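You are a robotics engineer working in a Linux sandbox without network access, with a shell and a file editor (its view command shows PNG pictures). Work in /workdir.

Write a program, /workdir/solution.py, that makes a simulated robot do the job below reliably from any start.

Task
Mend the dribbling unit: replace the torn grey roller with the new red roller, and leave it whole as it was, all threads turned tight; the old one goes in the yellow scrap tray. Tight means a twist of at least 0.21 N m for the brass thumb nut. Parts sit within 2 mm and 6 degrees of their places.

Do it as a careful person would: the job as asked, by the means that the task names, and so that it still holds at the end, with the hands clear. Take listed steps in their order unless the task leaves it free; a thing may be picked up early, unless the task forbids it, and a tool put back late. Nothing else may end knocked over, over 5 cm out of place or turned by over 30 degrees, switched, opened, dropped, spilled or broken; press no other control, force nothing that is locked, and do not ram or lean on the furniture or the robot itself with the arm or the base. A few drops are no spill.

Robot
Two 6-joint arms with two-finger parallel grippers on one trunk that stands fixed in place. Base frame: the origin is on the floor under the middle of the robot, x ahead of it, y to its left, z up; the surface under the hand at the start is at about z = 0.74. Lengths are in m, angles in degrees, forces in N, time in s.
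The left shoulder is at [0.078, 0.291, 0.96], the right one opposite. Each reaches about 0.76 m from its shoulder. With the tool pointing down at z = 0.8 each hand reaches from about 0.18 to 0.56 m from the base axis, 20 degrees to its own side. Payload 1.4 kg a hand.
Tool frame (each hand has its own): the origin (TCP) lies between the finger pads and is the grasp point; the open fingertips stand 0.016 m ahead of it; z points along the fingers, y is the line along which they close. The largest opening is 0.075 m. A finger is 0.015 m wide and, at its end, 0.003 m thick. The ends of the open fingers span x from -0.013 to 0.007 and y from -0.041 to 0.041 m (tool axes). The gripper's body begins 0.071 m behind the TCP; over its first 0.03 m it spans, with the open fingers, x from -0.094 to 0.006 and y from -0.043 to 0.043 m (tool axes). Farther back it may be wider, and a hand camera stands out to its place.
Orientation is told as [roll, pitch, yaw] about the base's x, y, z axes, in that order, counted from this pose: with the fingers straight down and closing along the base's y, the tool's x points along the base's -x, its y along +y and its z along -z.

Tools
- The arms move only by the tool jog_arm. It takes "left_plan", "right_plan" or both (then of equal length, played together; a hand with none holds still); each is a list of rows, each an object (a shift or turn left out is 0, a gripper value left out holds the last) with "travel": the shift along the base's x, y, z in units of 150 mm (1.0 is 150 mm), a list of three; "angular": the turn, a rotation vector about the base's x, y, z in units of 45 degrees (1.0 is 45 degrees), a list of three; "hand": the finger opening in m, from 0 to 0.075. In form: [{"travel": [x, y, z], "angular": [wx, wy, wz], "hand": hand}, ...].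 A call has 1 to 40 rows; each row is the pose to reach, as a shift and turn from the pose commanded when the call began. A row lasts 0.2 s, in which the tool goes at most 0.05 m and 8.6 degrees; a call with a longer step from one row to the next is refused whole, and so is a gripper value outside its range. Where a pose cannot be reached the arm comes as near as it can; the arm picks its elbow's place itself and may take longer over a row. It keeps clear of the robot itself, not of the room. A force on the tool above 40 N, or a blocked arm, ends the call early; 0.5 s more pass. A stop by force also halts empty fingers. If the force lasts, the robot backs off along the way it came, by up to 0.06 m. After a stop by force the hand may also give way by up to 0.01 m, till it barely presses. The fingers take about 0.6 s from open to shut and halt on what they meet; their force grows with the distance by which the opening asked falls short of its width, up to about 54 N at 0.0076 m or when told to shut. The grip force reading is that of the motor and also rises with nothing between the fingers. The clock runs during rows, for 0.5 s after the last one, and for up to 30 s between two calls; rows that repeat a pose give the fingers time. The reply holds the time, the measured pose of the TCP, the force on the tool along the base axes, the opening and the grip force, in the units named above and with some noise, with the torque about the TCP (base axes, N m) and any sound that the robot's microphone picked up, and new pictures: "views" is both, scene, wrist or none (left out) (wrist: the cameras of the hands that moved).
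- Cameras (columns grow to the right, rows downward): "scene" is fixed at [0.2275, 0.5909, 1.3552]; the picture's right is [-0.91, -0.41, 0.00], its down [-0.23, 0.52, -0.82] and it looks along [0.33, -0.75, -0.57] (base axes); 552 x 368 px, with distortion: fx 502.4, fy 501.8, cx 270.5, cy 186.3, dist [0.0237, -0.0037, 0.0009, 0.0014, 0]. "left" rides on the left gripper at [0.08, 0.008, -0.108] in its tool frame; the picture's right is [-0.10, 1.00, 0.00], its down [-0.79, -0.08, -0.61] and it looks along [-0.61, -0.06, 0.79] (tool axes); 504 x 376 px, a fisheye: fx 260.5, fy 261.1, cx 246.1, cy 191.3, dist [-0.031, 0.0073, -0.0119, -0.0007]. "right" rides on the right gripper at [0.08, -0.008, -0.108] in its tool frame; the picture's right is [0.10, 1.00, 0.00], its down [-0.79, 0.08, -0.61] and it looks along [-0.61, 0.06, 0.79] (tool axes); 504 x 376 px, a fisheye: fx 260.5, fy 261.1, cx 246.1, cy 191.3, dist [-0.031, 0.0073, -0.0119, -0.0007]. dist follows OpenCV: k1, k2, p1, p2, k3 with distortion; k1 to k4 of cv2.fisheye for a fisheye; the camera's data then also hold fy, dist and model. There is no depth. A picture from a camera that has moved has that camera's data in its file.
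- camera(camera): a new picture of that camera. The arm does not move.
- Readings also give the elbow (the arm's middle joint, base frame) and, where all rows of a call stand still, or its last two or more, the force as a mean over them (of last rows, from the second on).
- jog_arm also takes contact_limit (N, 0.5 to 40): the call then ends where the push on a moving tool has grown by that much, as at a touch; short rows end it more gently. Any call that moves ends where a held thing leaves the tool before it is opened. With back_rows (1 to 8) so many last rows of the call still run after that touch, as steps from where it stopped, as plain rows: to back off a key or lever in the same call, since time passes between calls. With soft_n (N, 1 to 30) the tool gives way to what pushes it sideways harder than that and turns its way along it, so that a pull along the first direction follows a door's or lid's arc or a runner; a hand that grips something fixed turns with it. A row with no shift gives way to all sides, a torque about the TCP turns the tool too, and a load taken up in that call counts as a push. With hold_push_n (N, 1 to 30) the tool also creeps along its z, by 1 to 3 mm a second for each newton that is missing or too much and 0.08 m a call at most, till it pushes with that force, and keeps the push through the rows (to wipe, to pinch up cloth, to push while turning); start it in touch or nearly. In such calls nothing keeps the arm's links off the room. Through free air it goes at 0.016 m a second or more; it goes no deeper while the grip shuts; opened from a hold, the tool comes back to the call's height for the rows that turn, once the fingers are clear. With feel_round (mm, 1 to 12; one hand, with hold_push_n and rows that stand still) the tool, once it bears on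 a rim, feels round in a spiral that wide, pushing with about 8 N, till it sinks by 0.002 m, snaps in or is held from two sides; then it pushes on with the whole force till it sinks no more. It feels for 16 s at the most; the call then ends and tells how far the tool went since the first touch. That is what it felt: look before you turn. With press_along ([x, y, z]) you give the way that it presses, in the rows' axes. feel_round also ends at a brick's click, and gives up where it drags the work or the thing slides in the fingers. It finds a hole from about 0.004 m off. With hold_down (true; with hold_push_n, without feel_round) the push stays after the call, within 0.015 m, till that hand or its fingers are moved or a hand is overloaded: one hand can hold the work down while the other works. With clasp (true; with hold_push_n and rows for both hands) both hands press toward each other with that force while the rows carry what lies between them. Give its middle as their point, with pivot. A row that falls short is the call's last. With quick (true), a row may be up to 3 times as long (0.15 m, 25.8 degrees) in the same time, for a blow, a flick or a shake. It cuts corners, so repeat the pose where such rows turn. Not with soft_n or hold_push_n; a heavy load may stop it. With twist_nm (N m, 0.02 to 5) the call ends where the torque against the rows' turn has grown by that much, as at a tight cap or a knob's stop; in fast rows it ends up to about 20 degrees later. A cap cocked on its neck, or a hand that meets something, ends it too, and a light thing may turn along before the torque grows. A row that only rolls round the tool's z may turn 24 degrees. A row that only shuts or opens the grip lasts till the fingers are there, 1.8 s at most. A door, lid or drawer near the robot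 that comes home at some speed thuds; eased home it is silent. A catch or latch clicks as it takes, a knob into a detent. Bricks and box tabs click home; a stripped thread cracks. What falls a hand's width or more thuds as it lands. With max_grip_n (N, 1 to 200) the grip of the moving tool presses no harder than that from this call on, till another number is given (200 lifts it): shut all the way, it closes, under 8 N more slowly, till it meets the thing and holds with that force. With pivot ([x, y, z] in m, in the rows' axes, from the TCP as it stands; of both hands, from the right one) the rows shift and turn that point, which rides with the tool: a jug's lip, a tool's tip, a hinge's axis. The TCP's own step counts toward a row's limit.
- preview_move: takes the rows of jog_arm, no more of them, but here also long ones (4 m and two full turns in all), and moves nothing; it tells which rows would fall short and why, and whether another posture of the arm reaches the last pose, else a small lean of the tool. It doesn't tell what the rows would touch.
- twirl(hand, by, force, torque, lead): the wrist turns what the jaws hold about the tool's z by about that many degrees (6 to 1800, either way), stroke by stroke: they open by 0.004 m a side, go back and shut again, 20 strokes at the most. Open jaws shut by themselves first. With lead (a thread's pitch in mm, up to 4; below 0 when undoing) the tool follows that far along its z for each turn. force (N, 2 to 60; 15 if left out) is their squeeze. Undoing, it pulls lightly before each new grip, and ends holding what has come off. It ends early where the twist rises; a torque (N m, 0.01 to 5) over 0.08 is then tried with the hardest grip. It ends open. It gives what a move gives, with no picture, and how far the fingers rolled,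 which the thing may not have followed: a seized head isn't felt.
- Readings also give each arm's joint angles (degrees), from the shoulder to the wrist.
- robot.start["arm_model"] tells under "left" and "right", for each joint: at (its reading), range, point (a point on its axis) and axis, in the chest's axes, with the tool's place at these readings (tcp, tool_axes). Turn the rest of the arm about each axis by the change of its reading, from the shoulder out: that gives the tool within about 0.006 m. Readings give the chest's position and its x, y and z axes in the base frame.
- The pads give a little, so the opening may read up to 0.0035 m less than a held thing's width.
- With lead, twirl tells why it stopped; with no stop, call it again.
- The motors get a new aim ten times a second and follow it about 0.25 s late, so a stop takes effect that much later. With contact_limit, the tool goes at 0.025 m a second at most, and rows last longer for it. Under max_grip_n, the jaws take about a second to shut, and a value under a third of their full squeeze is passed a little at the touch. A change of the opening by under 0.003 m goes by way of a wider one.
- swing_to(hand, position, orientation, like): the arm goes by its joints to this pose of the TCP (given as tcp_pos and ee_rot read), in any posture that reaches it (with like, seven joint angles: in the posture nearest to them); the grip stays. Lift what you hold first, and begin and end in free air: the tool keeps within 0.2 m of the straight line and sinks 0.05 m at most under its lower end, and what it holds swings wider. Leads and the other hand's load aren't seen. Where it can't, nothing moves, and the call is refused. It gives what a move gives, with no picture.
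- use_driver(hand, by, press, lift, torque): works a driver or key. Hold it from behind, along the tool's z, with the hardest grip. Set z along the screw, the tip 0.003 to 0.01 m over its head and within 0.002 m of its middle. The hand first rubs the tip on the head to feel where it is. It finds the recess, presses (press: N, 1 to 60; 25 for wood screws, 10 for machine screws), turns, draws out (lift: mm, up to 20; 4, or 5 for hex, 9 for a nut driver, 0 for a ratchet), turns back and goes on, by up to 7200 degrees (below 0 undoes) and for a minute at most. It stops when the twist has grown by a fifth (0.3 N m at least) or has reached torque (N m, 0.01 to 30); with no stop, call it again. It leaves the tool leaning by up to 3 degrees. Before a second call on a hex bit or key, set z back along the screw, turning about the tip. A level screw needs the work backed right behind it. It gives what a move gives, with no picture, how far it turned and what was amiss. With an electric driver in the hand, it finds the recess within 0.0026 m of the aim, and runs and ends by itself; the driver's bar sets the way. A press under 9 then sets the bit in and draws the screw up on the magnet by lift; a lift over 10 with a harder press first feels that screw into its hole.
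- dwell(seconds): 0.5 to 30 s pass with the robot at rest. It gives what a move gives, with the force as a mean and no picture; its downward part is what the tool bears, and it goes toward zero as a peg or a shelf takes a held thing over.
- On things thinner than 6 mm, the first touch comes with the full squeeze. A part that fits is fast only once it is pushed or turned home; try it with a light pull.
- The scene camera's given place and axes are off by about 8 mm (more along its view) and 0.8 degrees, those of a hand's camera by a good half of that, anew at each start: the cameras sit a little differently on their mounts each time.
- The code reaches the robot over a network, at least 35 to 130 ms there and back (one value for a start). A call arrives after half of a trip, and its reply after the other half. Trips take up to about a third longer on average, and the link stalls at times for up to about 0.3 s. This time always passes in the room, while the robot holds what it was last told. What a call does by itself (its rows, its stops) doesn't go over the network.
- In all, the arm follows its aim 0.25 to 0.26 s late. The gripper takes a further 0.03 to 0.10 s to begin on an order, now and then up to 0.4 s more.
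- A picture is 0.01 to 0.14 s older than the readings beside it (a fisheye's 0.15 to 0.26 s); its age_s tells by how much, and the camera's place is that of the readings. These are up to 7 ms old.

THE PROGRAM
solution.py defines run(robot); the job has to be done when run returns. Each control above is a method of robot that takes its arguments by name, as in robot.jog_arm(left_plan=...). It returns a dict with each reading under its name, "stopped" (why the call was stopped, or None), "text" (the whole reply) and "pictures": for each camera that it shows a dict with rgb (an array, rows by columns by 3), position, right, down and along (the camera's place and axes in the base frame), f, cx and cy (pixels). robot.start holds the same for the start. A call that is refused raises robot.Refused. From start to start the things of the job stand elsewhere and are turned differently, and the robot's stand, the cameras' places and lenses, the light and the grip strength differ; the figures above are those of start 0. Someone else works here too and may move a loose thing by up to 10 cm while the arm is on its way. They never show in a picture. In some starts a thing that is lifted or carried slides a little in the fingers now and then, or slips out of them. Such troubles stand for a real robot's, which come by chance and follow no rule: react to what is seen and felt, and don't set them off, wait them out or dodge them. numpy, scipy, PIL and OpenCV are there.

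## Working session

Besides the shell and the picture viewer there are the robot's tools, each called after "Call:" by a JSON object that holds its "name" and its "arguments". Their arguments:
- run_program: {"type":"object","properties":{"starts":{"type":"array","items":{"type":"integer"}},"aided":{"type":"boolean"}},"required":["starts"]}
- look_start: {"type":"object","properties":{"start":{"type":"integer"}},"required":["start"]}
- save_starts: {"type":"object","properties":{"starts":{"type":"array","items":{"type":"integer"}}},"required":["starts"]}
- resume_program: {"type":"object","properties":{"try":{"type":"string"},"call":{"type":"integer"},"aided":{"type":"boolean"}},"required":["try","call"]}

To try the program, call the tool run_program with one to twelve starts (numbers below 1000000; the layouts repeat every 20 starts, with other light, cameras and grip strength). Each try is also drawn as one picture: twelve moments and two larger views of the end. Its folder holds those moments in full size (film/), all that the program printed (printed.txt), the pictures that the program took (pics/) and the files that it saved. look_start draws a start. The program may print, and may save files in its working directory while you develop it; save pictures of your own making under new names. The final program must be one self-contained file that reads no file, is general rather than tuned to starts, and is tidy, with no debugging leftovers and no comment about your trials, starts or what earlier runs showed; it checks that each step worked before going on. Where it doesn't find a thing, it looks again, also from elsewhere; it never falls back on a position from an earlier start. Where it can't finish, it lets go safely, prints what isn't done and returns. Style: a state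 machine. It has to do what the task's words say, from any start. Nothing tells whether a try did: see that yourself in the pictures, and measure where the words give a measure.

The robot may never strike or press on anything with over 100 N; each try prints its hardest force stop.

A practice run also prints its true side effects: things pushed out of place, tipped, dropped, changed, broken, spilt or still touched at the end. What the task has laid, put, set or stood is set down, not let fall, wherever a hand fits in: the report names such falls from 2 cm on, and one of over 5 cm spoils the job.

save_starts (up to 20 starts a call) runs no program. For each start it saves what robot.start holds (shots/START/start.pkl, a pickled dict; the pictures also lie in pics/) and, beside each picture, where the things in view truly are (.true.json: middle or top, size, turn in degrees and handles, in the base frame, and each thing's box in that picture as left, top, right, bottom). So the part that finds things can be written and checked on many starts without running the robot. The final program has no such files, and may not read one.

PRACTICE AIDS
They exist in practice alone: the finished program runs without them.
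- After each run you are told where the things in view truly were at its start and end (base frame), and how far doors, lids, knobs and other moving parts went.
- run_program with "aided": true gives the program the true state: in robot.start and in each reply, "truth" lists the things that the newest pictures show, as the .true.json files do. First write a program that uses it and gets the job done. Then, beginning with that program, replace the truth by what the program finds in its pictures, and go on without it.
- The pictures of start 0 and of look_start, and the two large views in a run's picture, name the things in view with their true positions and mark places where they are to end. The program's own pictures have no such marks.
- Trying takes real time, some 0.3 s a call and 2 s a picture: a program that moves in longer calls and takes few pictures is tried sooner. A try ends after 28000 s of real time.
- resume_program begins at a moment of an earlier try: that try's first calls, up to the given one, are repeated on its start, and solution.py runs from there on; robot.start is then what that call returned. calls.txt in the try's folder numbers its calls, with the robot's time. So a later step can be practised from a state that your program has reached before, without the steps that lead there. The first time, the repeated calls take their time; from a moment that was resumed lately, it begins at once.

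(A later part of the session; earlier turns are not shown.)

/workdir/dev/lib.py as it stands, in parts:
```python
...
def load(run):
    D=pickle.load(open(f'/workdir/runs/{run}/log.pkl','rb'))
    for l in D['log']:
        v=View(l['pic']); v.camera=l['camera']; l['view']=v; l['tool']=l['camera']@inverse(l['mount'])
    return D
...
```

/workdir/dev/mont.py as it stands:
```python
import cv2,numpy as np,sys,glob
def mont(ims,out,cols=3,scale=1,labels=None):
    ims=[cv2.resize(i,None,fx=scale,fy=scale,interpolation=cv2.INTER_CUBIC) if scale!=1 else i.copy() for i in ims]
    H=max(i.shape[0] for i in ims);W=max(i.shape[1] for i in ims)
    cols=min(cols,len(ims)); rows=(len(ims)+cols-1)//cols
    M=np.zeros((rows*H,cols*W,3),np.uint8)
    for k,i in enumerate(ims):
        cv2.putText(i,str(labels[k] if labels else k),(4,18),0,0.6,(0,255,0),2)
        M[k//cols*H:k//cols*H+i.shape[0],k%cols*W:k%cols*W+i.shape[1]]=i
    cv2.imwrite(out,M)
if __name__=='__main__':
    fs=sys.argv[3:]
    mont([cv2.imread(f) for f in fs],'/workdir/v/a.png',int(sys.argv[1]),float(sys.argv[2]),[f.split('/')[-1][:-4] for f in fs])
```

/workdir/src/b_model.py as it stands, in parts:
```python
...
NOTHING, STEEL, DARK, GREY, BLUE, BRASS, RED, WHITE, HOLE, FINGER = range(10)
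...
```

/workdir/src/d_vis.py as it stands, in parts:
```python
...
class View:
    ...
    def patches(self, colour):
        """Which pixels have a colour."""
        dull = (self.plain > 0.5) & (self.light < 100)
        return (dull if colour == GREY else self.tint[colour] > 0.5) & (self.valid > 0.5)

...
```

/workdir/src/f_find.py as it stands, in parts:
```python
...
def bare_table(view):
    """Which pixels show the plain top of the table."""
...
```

```bash
cd /workdir && cut -c1-260 runs/022_start7/printed.txt | sed -n 40,130p
```

```text
  57|   stroke 106 False h1.5 l (555 47 815.2 y26 t30) lag [-0.7 -0.1 -1.2 -0.1 0.2 0.4] o27.0 F[5.2 -3.4 3.9] T0.02 0.25 0.00 [557.0 152.0 803.0] y-90 t0 [557.0 48.0 804.0] y80 t0 8s
  60|   stroke 106 False h1.8 l (555 46 816.6 y26 t30) lag [-0.7 -0.4 -0.1 -0.2 0.1 0.5] o26.9 F[-1.8 2.1 4.3] T-0.30 -0.12 -0.05 [557.0 152.0 803.0] y-90 t0 [557.0 48.0 805.0] y-174 t0 8s
  63|   stroke 106 False h2.1 l (555 46 815.3 y26 t30) lag [-0.8 -0.6 -1.7 -0.2 0.2 0.3] o26.8 F[4.2 -3.4 1.6] T0.07 0.22 -0.07 [557.0 152.0 803.0] y-90 t0 [557.0 48.0 805.0] y-68 t0 8s
  66|   stroke 106 False h2.4 l (555 46 815.5 y26 t30) lag [-0.8 -0.7 -1.8 -0.3 0.1 0.2] o26.6 F[-7.0 5.0 0.2] T-0.15 -0.19 -0.09 [557.0 152.0 803.0] y-90 t0 [557.0 48.0 805.0] y38 t0 7s
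  69|   stroke 106 False h2.6 l (556 47 816.7 y26 t30) lag [0.4 -0.0 -0.9 -0.1 -0.3 0.3] o26.5 F[-2.4 1.2 2.1] T-0.04 0.07 0.01 [557.0 152.0 803.0] y-90 t0 [557.0 48.0 806.0] y144 t0 7s
  72|   stroke 106 False h2.9 l (555 46 816.4 y26 t30) lag [-0.7 -0.6 -1.5 -0.3 0.3 0.3] o26.7 F[1.2 -0.6 2.5] T-0.17 -0.01 -0.05 [557.0 152.0 803.0] y-90 t0 [557.0 48.0 806.0] y-110 t0 6s
  75|   stroke 106 False h3.2 l (554 46 817.8 y26 t30) lag [-0.8 -0.4 -0.4 -0.2 0.4 0.4] o26.3 F[4.5 -3.2 3.2] T-0.13 0.10 0.01 [557.0 152.0 803.0] y-90 t0 [557.0 48.0 806.0] y-6 t0 6s
  78|   stroke 106 False h3.5 l (555 47 817.2 y26 t30) lag [-0.6 -0.1 -1.3 -0.2 0.2 0.4] o26.0 F[4.9 -3.2 3.3] T-0.14 0.14 -0.05 [557.0 152.0 803.0] y-90 t0 [557.0 48.0 806.0] y100 t0 8s
  81|   stroke 106 False h3.8 l (555 47 818.8 y26 t30) lag [-0.2 0.2 0.0 -0.1 -0.2 0.2] o26.0 F[2.7 -2.3 2.7] T0.01 0.06 -0.05 [557.0 152.0 803.0] y-90 t0 [557.0 48.0 807.0] y-155 t0 7s
  84|   stroke 106 False h4.1 l (555 46 817.7 y26 t30) lag [-0.5 -0.4 -1.4 -0.1 0.2 0.4] o25.9 F[-2.2 1.3 2.1] T-0.26 -0.22 -0.07 [557.0 152.0 803.0] y-90 t0 [557.0 48.0 807.0] y-48 t0 6s
  87|   stroke 106 False h4.4 l (554 46 818.2 y26 t30) lag [-1.4 -0.9 -1.2 -0.3 0.4 0.4] o26.4 F[4.6 -2.9 2.9] T-0.09 0.19 -0.05 [557.0 152.0 803.0] y-90 t0 [557.0 48.0 807.0] y59 t0 7s
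  90|   stroke 106 False h4.7 l (555 47 820.9 y26 t30) lag [-0.4 -0.3 1.2 -0.4 0.3 0.7] o26.0 F[-8.3 5.2 1.4] T-0.29 -0.29 -0.03 [557.0 152.0 803.0] y-90 t0 [557.0 48.0 808.0] y166 t0 7s
  93|   stroke 106 False h5.0 l (555 46 819.5 y26 t30) lag [-0.3 -0.6 -0.5 -0.3 0.3 0.1] o26.1 F[-7.1 4.7 0.0] T-0.18 -0.17 -0.06 [557.0 152.0 803.0] y-90 t0 [557.0 48.0 808.0] y-87 t0 7s
  96|   stroke 106 False h5.3 l (554 46 817.7 y26 t29) lag [-1.4 -1.1 -2.6 -0.4 0.4 0.2] o26.5 F[-7.6 5.7 -0.2] T-0.28 -0.20 -0.03 [557.0 152.0 803.0] y-90 t0 [557.0 48.0 808.0] y20 t0 6s
  99|   stroke 106 False h5.6 l (555 46 818.6 y26 t30) lag [-0.3 -0.8 -2.0 -0.4 0.3 0.5] o26.4 F[-3.7 3.2 0.6] T-0.15 -0.14 -0.05 [557.0 152.0 803.0] y-90 t0 [557.0 48.0 809.0] y127 t0 6s
 102|   stroke 106 False h5.9 l (555 47 821.3 y26 t30) lag [-0.1 -0.1 0.5 -0.2 -0.0 0.3] o26.6 F[-6.3 5.4 -0.5] T-0.16 -0.23 -0.04 [557.0 152.0 803.0] y-90 t0 [557.0 48.0 809.0] y-126 t0 6s
 105|   stroke 106 False h6.0 l (555 46 821.7 y26 t30) lag [-0.5 -0.7 0.6 -0.2 -0.0 0.3] o26.9 F[-7.0 3.7 0.8] T-0.04 0.01 0.01 [557.0 152.0 803.0] y-90 t0 [557.0 48.0 811.0] y-19 t0 7s
 108|   stroke 71 False h6.0 l (554 50 820.7 y-9 t30) lag [-0.5 0.4 -0.6 -0.2 0.0 0.7] o26.5 F[1.9 -1.1 0.3] T0.01 -0.03 0.01 [557.0 152.0 803.0] y-90 t0 [557.0 48.0 810.0] y52 t1 6s
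 109|   rise l (556 49 834.7 y-9 t30) lag [1.0 -0.8 2.4 -0.2 -0.1 0.7] o26.5 F[-2.6 2.2 -1.7] T-0.06 -0.05 0.02 1s
 109|   comes_off True 1s
 110|    ! jog_arm ['stopped in row 7 (left hand): the held thing left the tool; the commanded pose is now the measured one']
Trying to take the thumb nuts off: stopped in row 7 (left hand): the held thing left the tool; the commanded pose is now the measured one
 113|   rise l (553 51 874.6 y-9 t30) lag [-1.2 0.9 -1.5 0.1 0.3 -0.1] o29.7 F[-1.1 0.8 -0.4] T0.02 0.05 -0.03 1s
 115|     learn left (553 51 874.7 y-9 t30) 0.58 n424 [-0.0 -0.1 0.0 -0.1 -0.2 -0.0]
 116|   travel l (438 250 969.6 y-0 t25) lag [-1.6 -0.0 -0.4 -0.1 0.3 -0.2] o75.1 F[4.0 -0.2 0.5] T0.06 0.00 0.04 2s
 118|     learn left (438 250 968.9 y-0 t25) 0.56 n276 [0.2 0.3 -0.6 0.2 -0.0 0.2]
 119|   travel l (440 49 970.5 y-15 t25) lag [0.0 -0.6 0.5 0.1 0.2 0.1] o75.1 F[-4.6 2.2 -1.9] T-0.08 0.00 -0.07 2s
 121|     learn left (440 49 970.2 y-15 t25) 0.58 n327 [-0.3 -0.3 -0.3 0.1 -0.2 -0.1]
 122|   travel l (337 171 959.6 y0 t7) lag [-2.7 0.8 -0.4 0.0 0.6 0.3] o75.1 F[2.2 -1.0 -0.1] T0.04 -0.05 -0.04 2s
 124|     learn left (340 169 961.7 y0 t7) 0.54 n197 [2.8 -1.3 2.1 0.3 0.8 0.0]
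 125|   travel l (358 58 969.8 y-15 t8) lag [-1.5 -1.6 -0.2 -0.1 0.5 -0.1] o75.1 F[-3.3 3.5 -1.8] T-0.01 -0.03 0.03 2s
 127|     learn left (358 59 968.0 y-15 t8) 0.53 n229 [-0.4 0.1 -1.8 -0.1 -0.5 0.3]
 128|   travel l (402 380 950.1 y15 t20) lag [1.7 0.2 0.1 0.2 -0.1 -0.1] o75.1 F[0.0 0.2 1.1] T0.02 0.04 0.01 3s
 130|     learn left (401 381 951.4 y15 t21) 0.57 n225 [-1.0 0.7 1.3 -0.3 -0.4 0.0]
 131|   travel l (502 168 930.2 y0 t30) lag [1.5 -1.6 0.2 -0.2 -0.3 0.1] o75.1 F[-3.9 1.6 -0.7] T-0.04 0.02 -0.05 2s
 133|     learn left (501 167 931.6 y0 t30) 0.58 n382 [-0.9 -1.0 1.4 0.1 0.3 0.0]
 134|   travel l (277 81 928.8 y-20 t1) lag [-3.4 0.9 -1.2 0.3 0.8 -0.1] o75.1 F[-2.7 2.5 -0.1] T-0.01 0.00 -0.05 2s
 136|     learn left (275 82 929.1 y-20 t1) 0.52 n86 [-2.0 1.4 0.3 0.4 -0.4 0.2]
 137|   travel l (240 360 970.2 y-0 t5) lag [-0.1 -0.1 0.2 -0.4 0.2 -0.2] o75.1 F[-2.5 -1.3 -2.4] T0.09 -0.04 0.01 3s
 138|   travel r (440 -250 970.2 y-0 t25) lag [0.3 0.3 0.2 -0.1 -0.1 -0.2] o75.0 F[-4.5 -1.6 -0.9] T0.03 0.05 0.05 2s
 140|     learn right (441 -249 969.2 y-0 t25) 0.60 n205 [0.6 0.6 -1.1 0.1 -0.0 -0.0]
 141|   travel r (440 -49 969.9 y15 t25) lag [0.2 0.7 -0.1 -0.2 0.0 0.1] o75.0 F[-1.9 -2.0 -0.4] T0.03 -0.02 0.04 2s
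 143|     learn right (441 -50 969.6 y15 t25) 0.61 n285 [0.5 -0.5 -0.3 0.0 0.1 -0.1]
 143|     refit c5 0.24 m0.32 (309 281 738.4 y179 t1) [2.1 1.0 -1.6 -0.8 0.0 0.0]
 143|     refit c5 0.24 m0.33 (309 281 738.5 y-1 t1) [2.1 1.1 -1.5 -0.8 0.0 0.0]
 144|   travel r (338 -171 960.3 y-0 t7) lag [-2.0 -0.8 0.3 -0.0 0.6 -0.0] o75.0 F[3.4 2.1 0.9] T-0.03 -0.04 -0.02 2s
 146|     learn right (339 -170 961.6 y0 t7) 0.54 n161 [0.8 0.4 1.2 -0.1 0.2 0.1]
 147|   travel r (360 -59 970.4 y15 t7) lag [-0.3 0.8 0.4 0.2 0.6 -0.2] o75.0 F[-4.1 -2.6 -1.9] T0.03 -0.03 -0.05 2s
 149|     learn right (361 -59 969.0 y15 t8) 0.58 n168 [1.4 -0.3 -1.4 0.2 -0.3 0.3]
 150|   travel r (400 -381 949.7 y-15 t20) lag [0.5 -0.6 -0.3 -0.0 0.2 0.1] o75.0 F[-1.1 -0.1 -0.8] T0.00 0.05 -0.02 3s
 153|   travel r (501 -169 930.3 y-0 t30) lag [0.9 1.1 0.3 0.1 0.0 -0.0] o75.0 F[-2.3 -2.0 -0.3] T0.05 0.07 0.02 2s
 155|     learn right (500 -168 929.9 y-0 t30) 0.62 n272 [-1.0 0.5 -0.4 0.2 -0.1 0.0]
 156|   travel r (278 -81 929.5 y20 t1) lag [-2.0 -1.2 -0.5 -0.5 0.8 -0.2] o75.0 F[-3.3 -2.3 0.2] T-0.01 -0.04 -0.04 2s
Trying to take the thumb nuts off: not found: brass thumb nut
 160|   rise r (278 -81 929.5 y20 t1) lag [-1.8 -1.0 -0.5 -0.5 0.8 -0.2] o75.0 F[-1.7 -2.2 -0.3] T0.04 -0.02 0.01 0s
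 163|   travel r (442 -251 970.2 y-0 t25) lag [2.0 -1.4 0.2 -0.2 -0.1 -0.1] o75.0 F[-4.7 0.1 -0.8] T0.01 0.01 -0.02 2s
 165|     learn right (442 -250 970.0 y0 t25) 0.60 n203 [-0.4 1.2 -0.2 0.1 -0.0 0.1]
 166|   travel r (439 -50 970.0 y15 t25) lag [-0.8 0.3 0.0 -0.3 0.3 0.2] o75.0 F[-4.3 -3.1 -2.3] T-0.02 0.01 0.05 2s
 168|     learn right (439 -50 970.0 y15 t25) 0.61 n284 [-0.1 -0.0 -0.0 0.1 -0.1 0.1]
 168|     refit c5 0.20 m0.30 (309 281 738.5 y180 t1) [3.7 1.1 -1.5 -0.8 -0.0 0.0]
 168|     refit c5 0.20 m0.29 (309 281 738.5 y-0 t1) [3.7 1.1 -1.5 -0.8 -0.0 0.0]
 169|   travel r (338 -171 959.6 y-0 t7) lag [-2.3 -0.6 -0.4 -0.1 0.9 -0.1] o75.0 F[3.1 2.1 1.3] T-0.03 -0.02 0.01 2s
 171|     learn right (338 -171 960.2 y-0 t7) 0.53 n159 [0.5 -0.3 0.7 0.0 0.2 0.1]
 172|   travel r (359 -59 970.0 y15 t7) lag [-0.9 1.4 0.0 0.0 0.5 0.1] o75.0 F[0.1 2.2 0.6] T0.05 0.01 0.00 2s
 174|     learn right (359 -59 969.0 y15 t7) 0.57 n161 [0.3 -0.6 -1.0 0.0 0.0 -0.2]
 175|   travel r (401 -381 950.2 y-15 t20) lag [1.2 -1.0 0.2 0.0 0.1 -0.0] o75.0 F[-1.5 0.9 -0.7] T0.01 0.04 -0.05 4s
 178|   travel r (500 -169 930.3 y-0 t30) lag [0.3 0.7 0.3 -0.0 -0.0 -0.1] o75.0 F[-3.9 -1.2 -1.3] T0.02 0.08 0.03 2s
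 180|     learn right (501 -170 930.4 y-0 t30) 0.62 n274 [0.2 -0.2 0.1 -0.0 0.1 -0.0]
 181|   travel r (278 -81 928.8 y20 t1) lag [-2.2 -1.0 -1.2 -0.5 0.9 0.1] o75.0 F[-2.6 -2.4 -0.6] T-0.01 -0.05 0.05 2s
 184|   travel r (240 -360 970.8 y-0 t5) lag [-0.0 -0.1 0.8 0.2 0.0 -0.1] o75.0 F[-2.0 1.2 -1.7] T-0.06 -0.04 -0.05 2s
 185|   travel l (443 250 970.2 y0 t25) lag [2.6 0.2 0.2 -0.1 -0.4 0.3] o75.1 F[-3.3 0.6 -1.0] T0.00 0.00 -0.05 2s
 187|     learn left (442 250 970.8 y0 t25) 0.56 n277 [-0.4 -0.2 0.5 -0.1 -0.0 -0.1]
 188|   travel l (440 51 970.3 y-15 t25) lag [-0.1 0.5 0.3 0.2 0.0 0.1] o75.1 F[1.0 -0.4 0.4] T-0.03 0.03 -0.03 2s
 190|     learn left (439 50 969.9 y-15 t25) 0.58 n328 [-0.4 -0.6 -0.4 -0.0 -0.1 -0.1]
 191|   travel l (338 171 960.2 y0 t8) lag [-1.9 1.0 0.2 -0.0 0.4 0.3] o75.1 F[3.7 -2.2 -0.2] T0.04 -0.01 0.01 2s
 193|     learn left (340 172 962.3 y0 t7) 0.53 n192 [1.9 1.0 2.2 0.0 0.6 -0.1]
 194|   travel l (358 60 970.1 y-15 t8) lag [-1.9 -0.3 0.1 0.0 0.4 -0.1] o75.1 F[-4.0 2.9 -2.0] T-0.01 -0.03 0.01 2s
 196|     learn left (358 60 970.0 y-15 t8) 0.54 n232 [0.0 0.1 -0.2 0.1 -0.1 0.2]
 197|   travel l (401 381 949.7 y15 t20) lag [0.6 0.8 -0.3 -0.0 -0.2 -0.2] o75.1 F[-2.0 0.4 1.1] T-0.03 0.03 -0.01 3s
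 199|     learn left (400 381 950.0 y15 t20) 0.57 n226 [-0.2 -0.3 0.2 0.0 0.1 -0.1]
 200|   travel l (501 169 930.2 y0 t30) lag [0.9 -0.6 0.2 -0.0 -0.3 0.1] o75.1 F[-1.0 0.7 0.7] T0.03 0.08 -0.04 2s
 202|     learn left (501 169 929.8 y-0 t30) 0.58 n380 [-0.3 -0.5 -0.3 -0.2 -0.1 -0.3]
 203|   travel l (278 80 929.7 y-20 t1) lag [-2.1 0.3 -0.3 0.2 0.7 0.2] o75.1 F[-2.1 1.6 -0.2] T0.05 -0.07 -0.03 2s
 205|     learn left (278 80 928.8 y-20 t1) 0.52 n88 [-0.2 -0.1 -0.9 -0.1 -0.2 -0.1]
Trying to take the thumb nuts off: not found: brass thumb nut
 207|   rise l (278 80 928.8 y-20 t1) lag [-1.9 0.1 -0.2 0.2 0.7 0.2] o75.1 F[-2.2 1.7 -0.3] T-0.01 -0.02 0.01 1s
 209|     learn left (278 80 927.6 y-20 t0) 0.52 n88 [0.2 0.0 -1.3 -0.1 -0.2 0.0]
 210|   travel l (441 251 970.6 y0 t25) lag [0.8 0.7 0.6 0.2 -0.3 0.1] o75.1 F[-2.6 0.5 -0.2] T-0.03 0.01 -0.01 2s
 212|     learn left (441 250 970.7 y0 t25) 0.56 n278 [0.1 -0.5 -0.0 -0.1 -0.1 -0.0]
 213|   travel l (440 50 970.2 y-15 t25) lag [-0.3 -0.2 0.2 0.1 0.1 0.2] o75.1 F[-1.2 1.8 -1.1] T-0.03 -0.01 -0.04 2s
 215|     learn left (440 50 970.4 y-15 t25) 0.58 n327 [-0.1 0.4 0.2 -0.1 -0.0 0.1]
```

View /workdir/runs/022_start7/film.png

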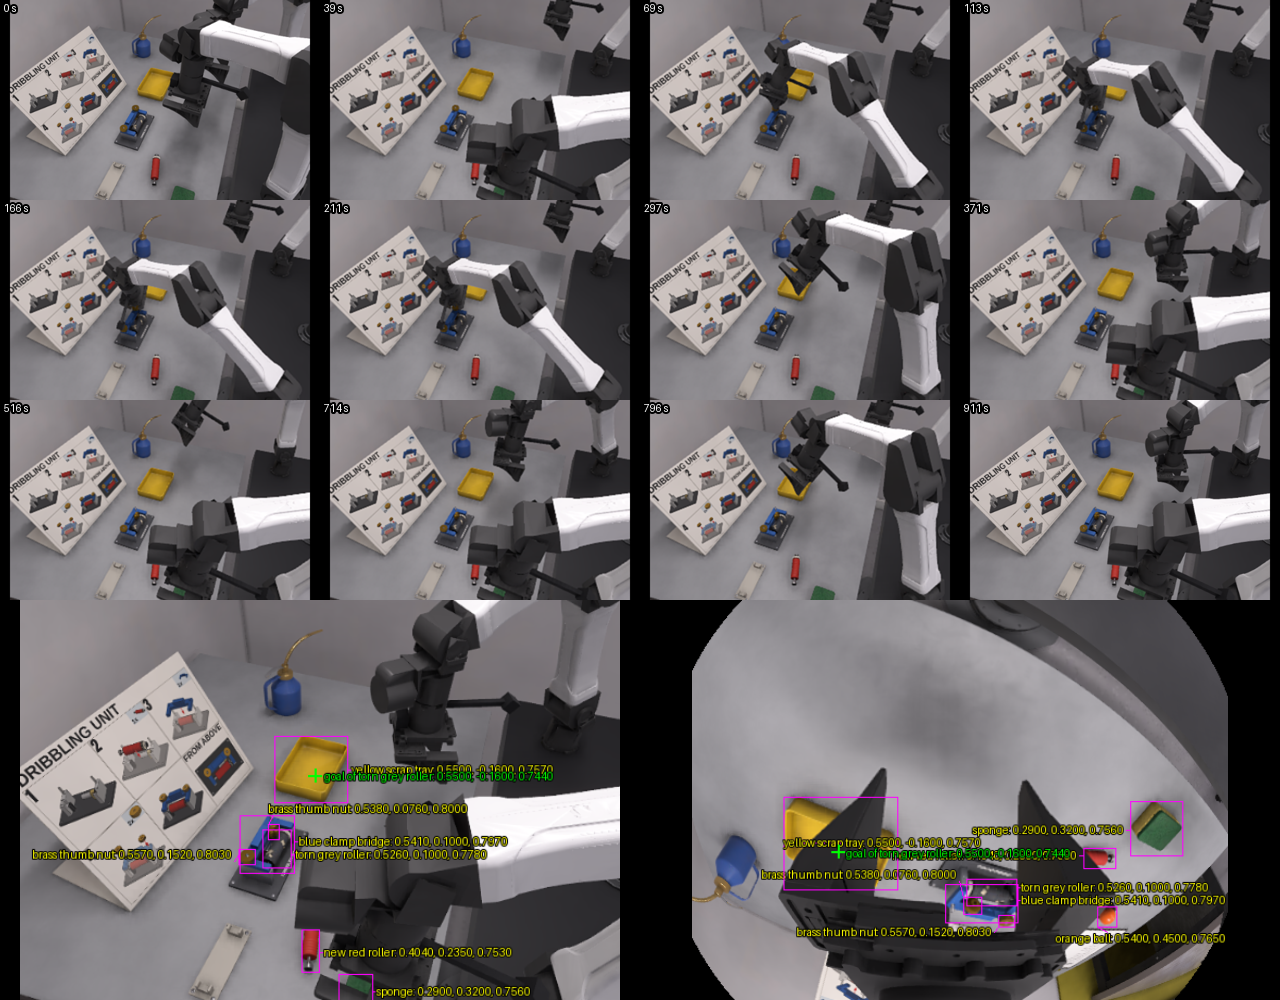

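```bash
cd /workdir && ls runs/022_start7/pics | head -60; grep -h -c "" runs/*/printed.txt | head -0; grep -l "left the tool" runs/*/calls.txt runs/*/printed.txt; sed -n 105,114p runs/022_start7/calls.txt | cut -c1-400
```

```text
000_left.json
000_left.png
000_right.json
000_right.png
000_scene.json
000_scene.png
006_left.json
006_left.png
011_right.json
011_right.png
016_left.json
016_left.png
020_left.json
020_left.png
024_left.json
024_left.png
029_right.json
029_right.png
033_right.json
033_right.png
037_right.json
037_right.png
043_left.json
043_left.png
046_left.json
046_left.png
050_left.json
050_left.png
054_left.json
054_left.png
146_left.json
146_left.png
149_left.json
149_left.png
153_left.json
153_left.png
156_left.json
156_left.png
159_left.json
159_left.png
163_left.json
163_left.png
166_left.json
166_left.png
169_left.json
169_left.png
174_right.json
174_right.png
177_right.json
177_right.png
180_right.json
180_right.png
184_right.json
184_right.png
187_right.json
187_right.png
190_right.json
190_right.png
194_right.json
194_right.png
runs/008_start2/printed.txt
runs/012_start2/printed.txt
runs/022_start7/printed.txt
105 269.9 s jog_arm
106 274.8 s jog_arm
107 276.0 s jog_arm
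108 278.2 s jog_arm
109 279.4 s jog_arm
110 281.6 s jog_arm
111 282.4 s swing_to
112 284.3 s jog_arm
113 285.3 s jog_arm
114 286.4 s dwell
```

```bash
cd /workdir/dev && export OMP_NUM_THREADS=1 OPENBLAS_NUM_THREADS=1 && cat > t3.py <<'E'
from lib import *
D=load('022_start7'); L=D['log']
for l in L[11:16]: print(l['call'],[t for t in l['truth'] if 'nut' in t['name']])
ims=[cv2.resize(l['pic']['rgb'][:,:,::-1],None,fx=1.3,fy=1.3,interpolation=cv2.INTER_CUBIC) for l in (L[12],L[17])]
D=load('022_start2'); L=D['log']
for l in L:
    if l['call'] in (108,226):
        v=l['view']; im=l['pic']['rgb'][:,:,::-1].copy(); b=bare_table(v); im2=im.copy(); im2[b]=im2[b]//2+np.uint8([0,100,0])
        ims+=[cv2.resize(i,None,fx=1.3,fy=1.3,interpolation=cv2.INTER_CUBIC) for i in (im,im2)]
cv2.imwrite('/workdir/v/a.png',np.vstack([np.hstack(ims[i:i+2]) for i in (0,2,4)]))
E
python3 t3.py
```

```text
42 [{'name': 'brass thumb nut', 'centre': [0.557, 0.152, 0.803], 'size': [0.028, 0.027, 0.014], 'yaw': -90.0, 'tilt': 0, 'foot_top_z': [0.796, 0.81]}, {'name': 'brass thumb nut', 'centre': [0.557, 0.048, 0.803], 'size': [0.028, 0.027, 0.014], 'yaw': -90.0, 'tilt': 0, 'foot_top_z': [0.796, 0.81]}]
115 [{'name': 'brass thumb nut', 'centre': [0.557, 0.152, 0.803], 'size': [0.028, 0.027, 0.014], 'yaw': -90.0, 'tilt': 0, 'foot_top_z': [0.796, 0.81]}, {'name': 'brass thumb nut', 'centre': [0.538, 0.076, 0.8], 'size': [0.028, 0.027, 0.014], 'yaw': -90.0, 'tilt': 90, 'foot_top_z': [0.78, 0.819]}]
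118 [{'name': 'brass thumb nut', 'centre': [0.557, 0.152, 0.803], 'size': [0.028, 0.027, 0.014], 'yaw': -90.0, 'tilt': 0, 'foot_top_z': [0.796, 0.81]}, {'name': 'brass thumb nut', 'centre': [0.538, 0.076, 0.8], 'size': [0.028, 0.027, 0.014], 'yaw': -90.0, 'tilt': 90, 'foot_top_z': [0.78, 0.819]}]
121 [{'name': 'brass thumb nut', 'centre': [0.557, 0.152, 0.803], 'size': [0.028, 0.027, 0.014], 'yaw': -90.0, 'tilt': 0, 'foot_top_z': [0.796, 0.81]}, {'name': 'brass thumb nut', 'centre': [0.538, 0.076, 0.8], 'size': [0.028, 0.027, 0.014], 'yaw': -90.0, 'tilt': 90, 'foot_top_z': [0.78, 0.819]}]
124 [{'name': 'brass thumb nut', 'centre': [0.557, 0.152, 0.803], 'size': [0.028, 0.027, 0.014], 'yaw': -90.0, 'tilt': 0, 'foot_top_z': [0.796, 0.81]}, {'name': 'brass thumb nut', 'centre': [0.538, 0.076, 0.8], 'size': [0.028, 0.027, 0.014], 'yaw': -90.0, 'tilt': 90, 'foot_top_z': [0.78, 0.819]}]
```

View /workdir/v/a.png

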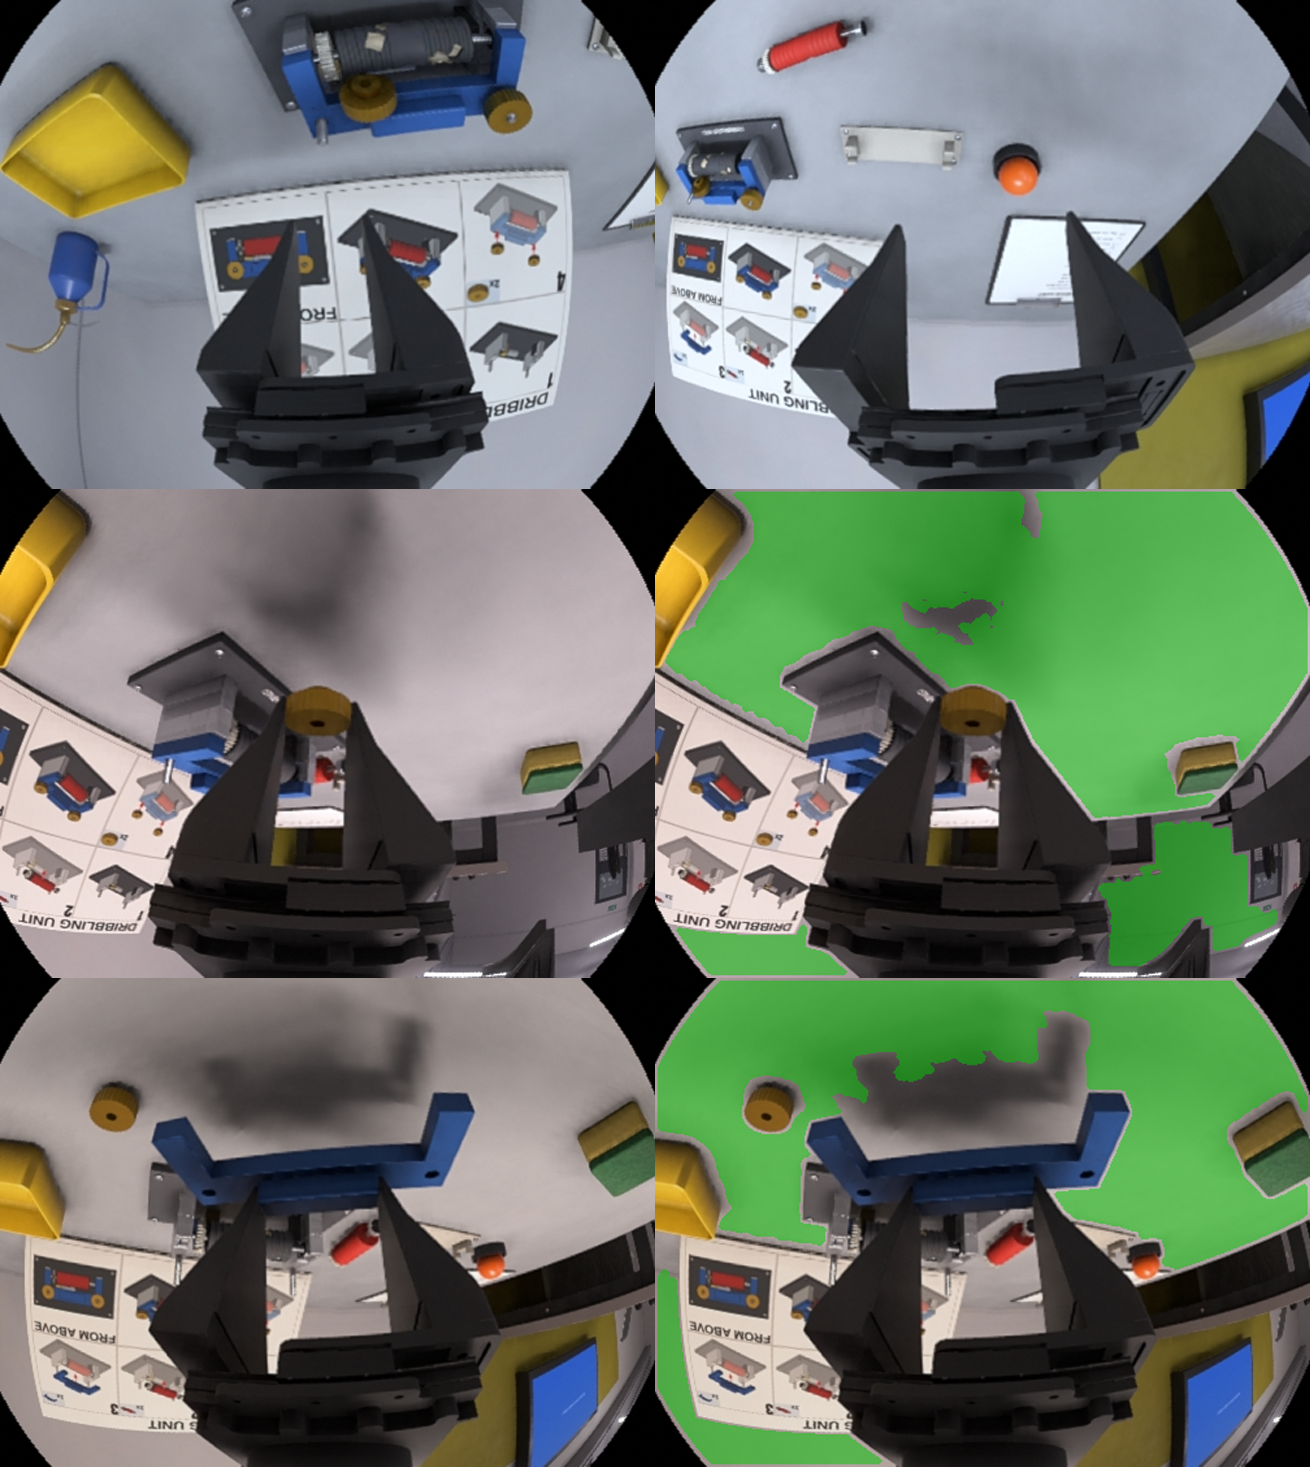

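```bash
cd /workdir/dev && export OMP_NUM_THREADS=1 OPENBLAS_NUM_THREADS=1 && cat > t3.py <<'E'
from lib import *
def bare2(view,steep=0.05):
    shade = cv2.GaussianBlur(np.log(view.light + 15), (0, 0), 1.2)
    slope = np.hypot(*(cv2.Sobel(shade, cv2.CV_32F, dx, 1 - dx, scale=0.125) for dx in (1, 0)))
    chroma=np.ptp(cv2.blur(view.rgb,(3,3)),axis=2)/(view.light+15)
    even = (slope < steep) & (chroma<0.25) & (view.light > 25) & (view.valid > 0.5)
    labels, count = ndimage.label(ndimage.binary_erosion(even, np.ones((3, 3))))
    index = np.arange(1, count + 1)
    areas, levels = ndimage.sum(even, labels, index), ndimage.median(view.light, labels, index)
    table = index[(areas > 2500) & (levels < 1.2 * levels[np.argmax(areas)])&(levels>80)] if count else []
    return ndimage.binary_dilation(np.isin(labels, table), iterations=2)
ims=[]
D=load('022_start2'); L=D['log']
for l in L:
    if l['call'] in (108,117,226,232,272,282,290,293,302):
        v=l['view']; im=l['pic']['rgb'][:,:,::-1].copy(); b=bare2(v,0.04); im2=im.copy(); im2[b]=im2[b]//2+np.uint8([0,100,0])
        g=v.patches(GREY)&~b; im2[g]=im2[g]+np.uint8([0,0,70])
        ims+=[im2]
cv2.imwrite('/workdir/v/a.png',np.vstack([np.hstack(ims[i:i+3]) for i in (0,3,6)]))
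E
python3 t3.py
```

```text
(no output)
```

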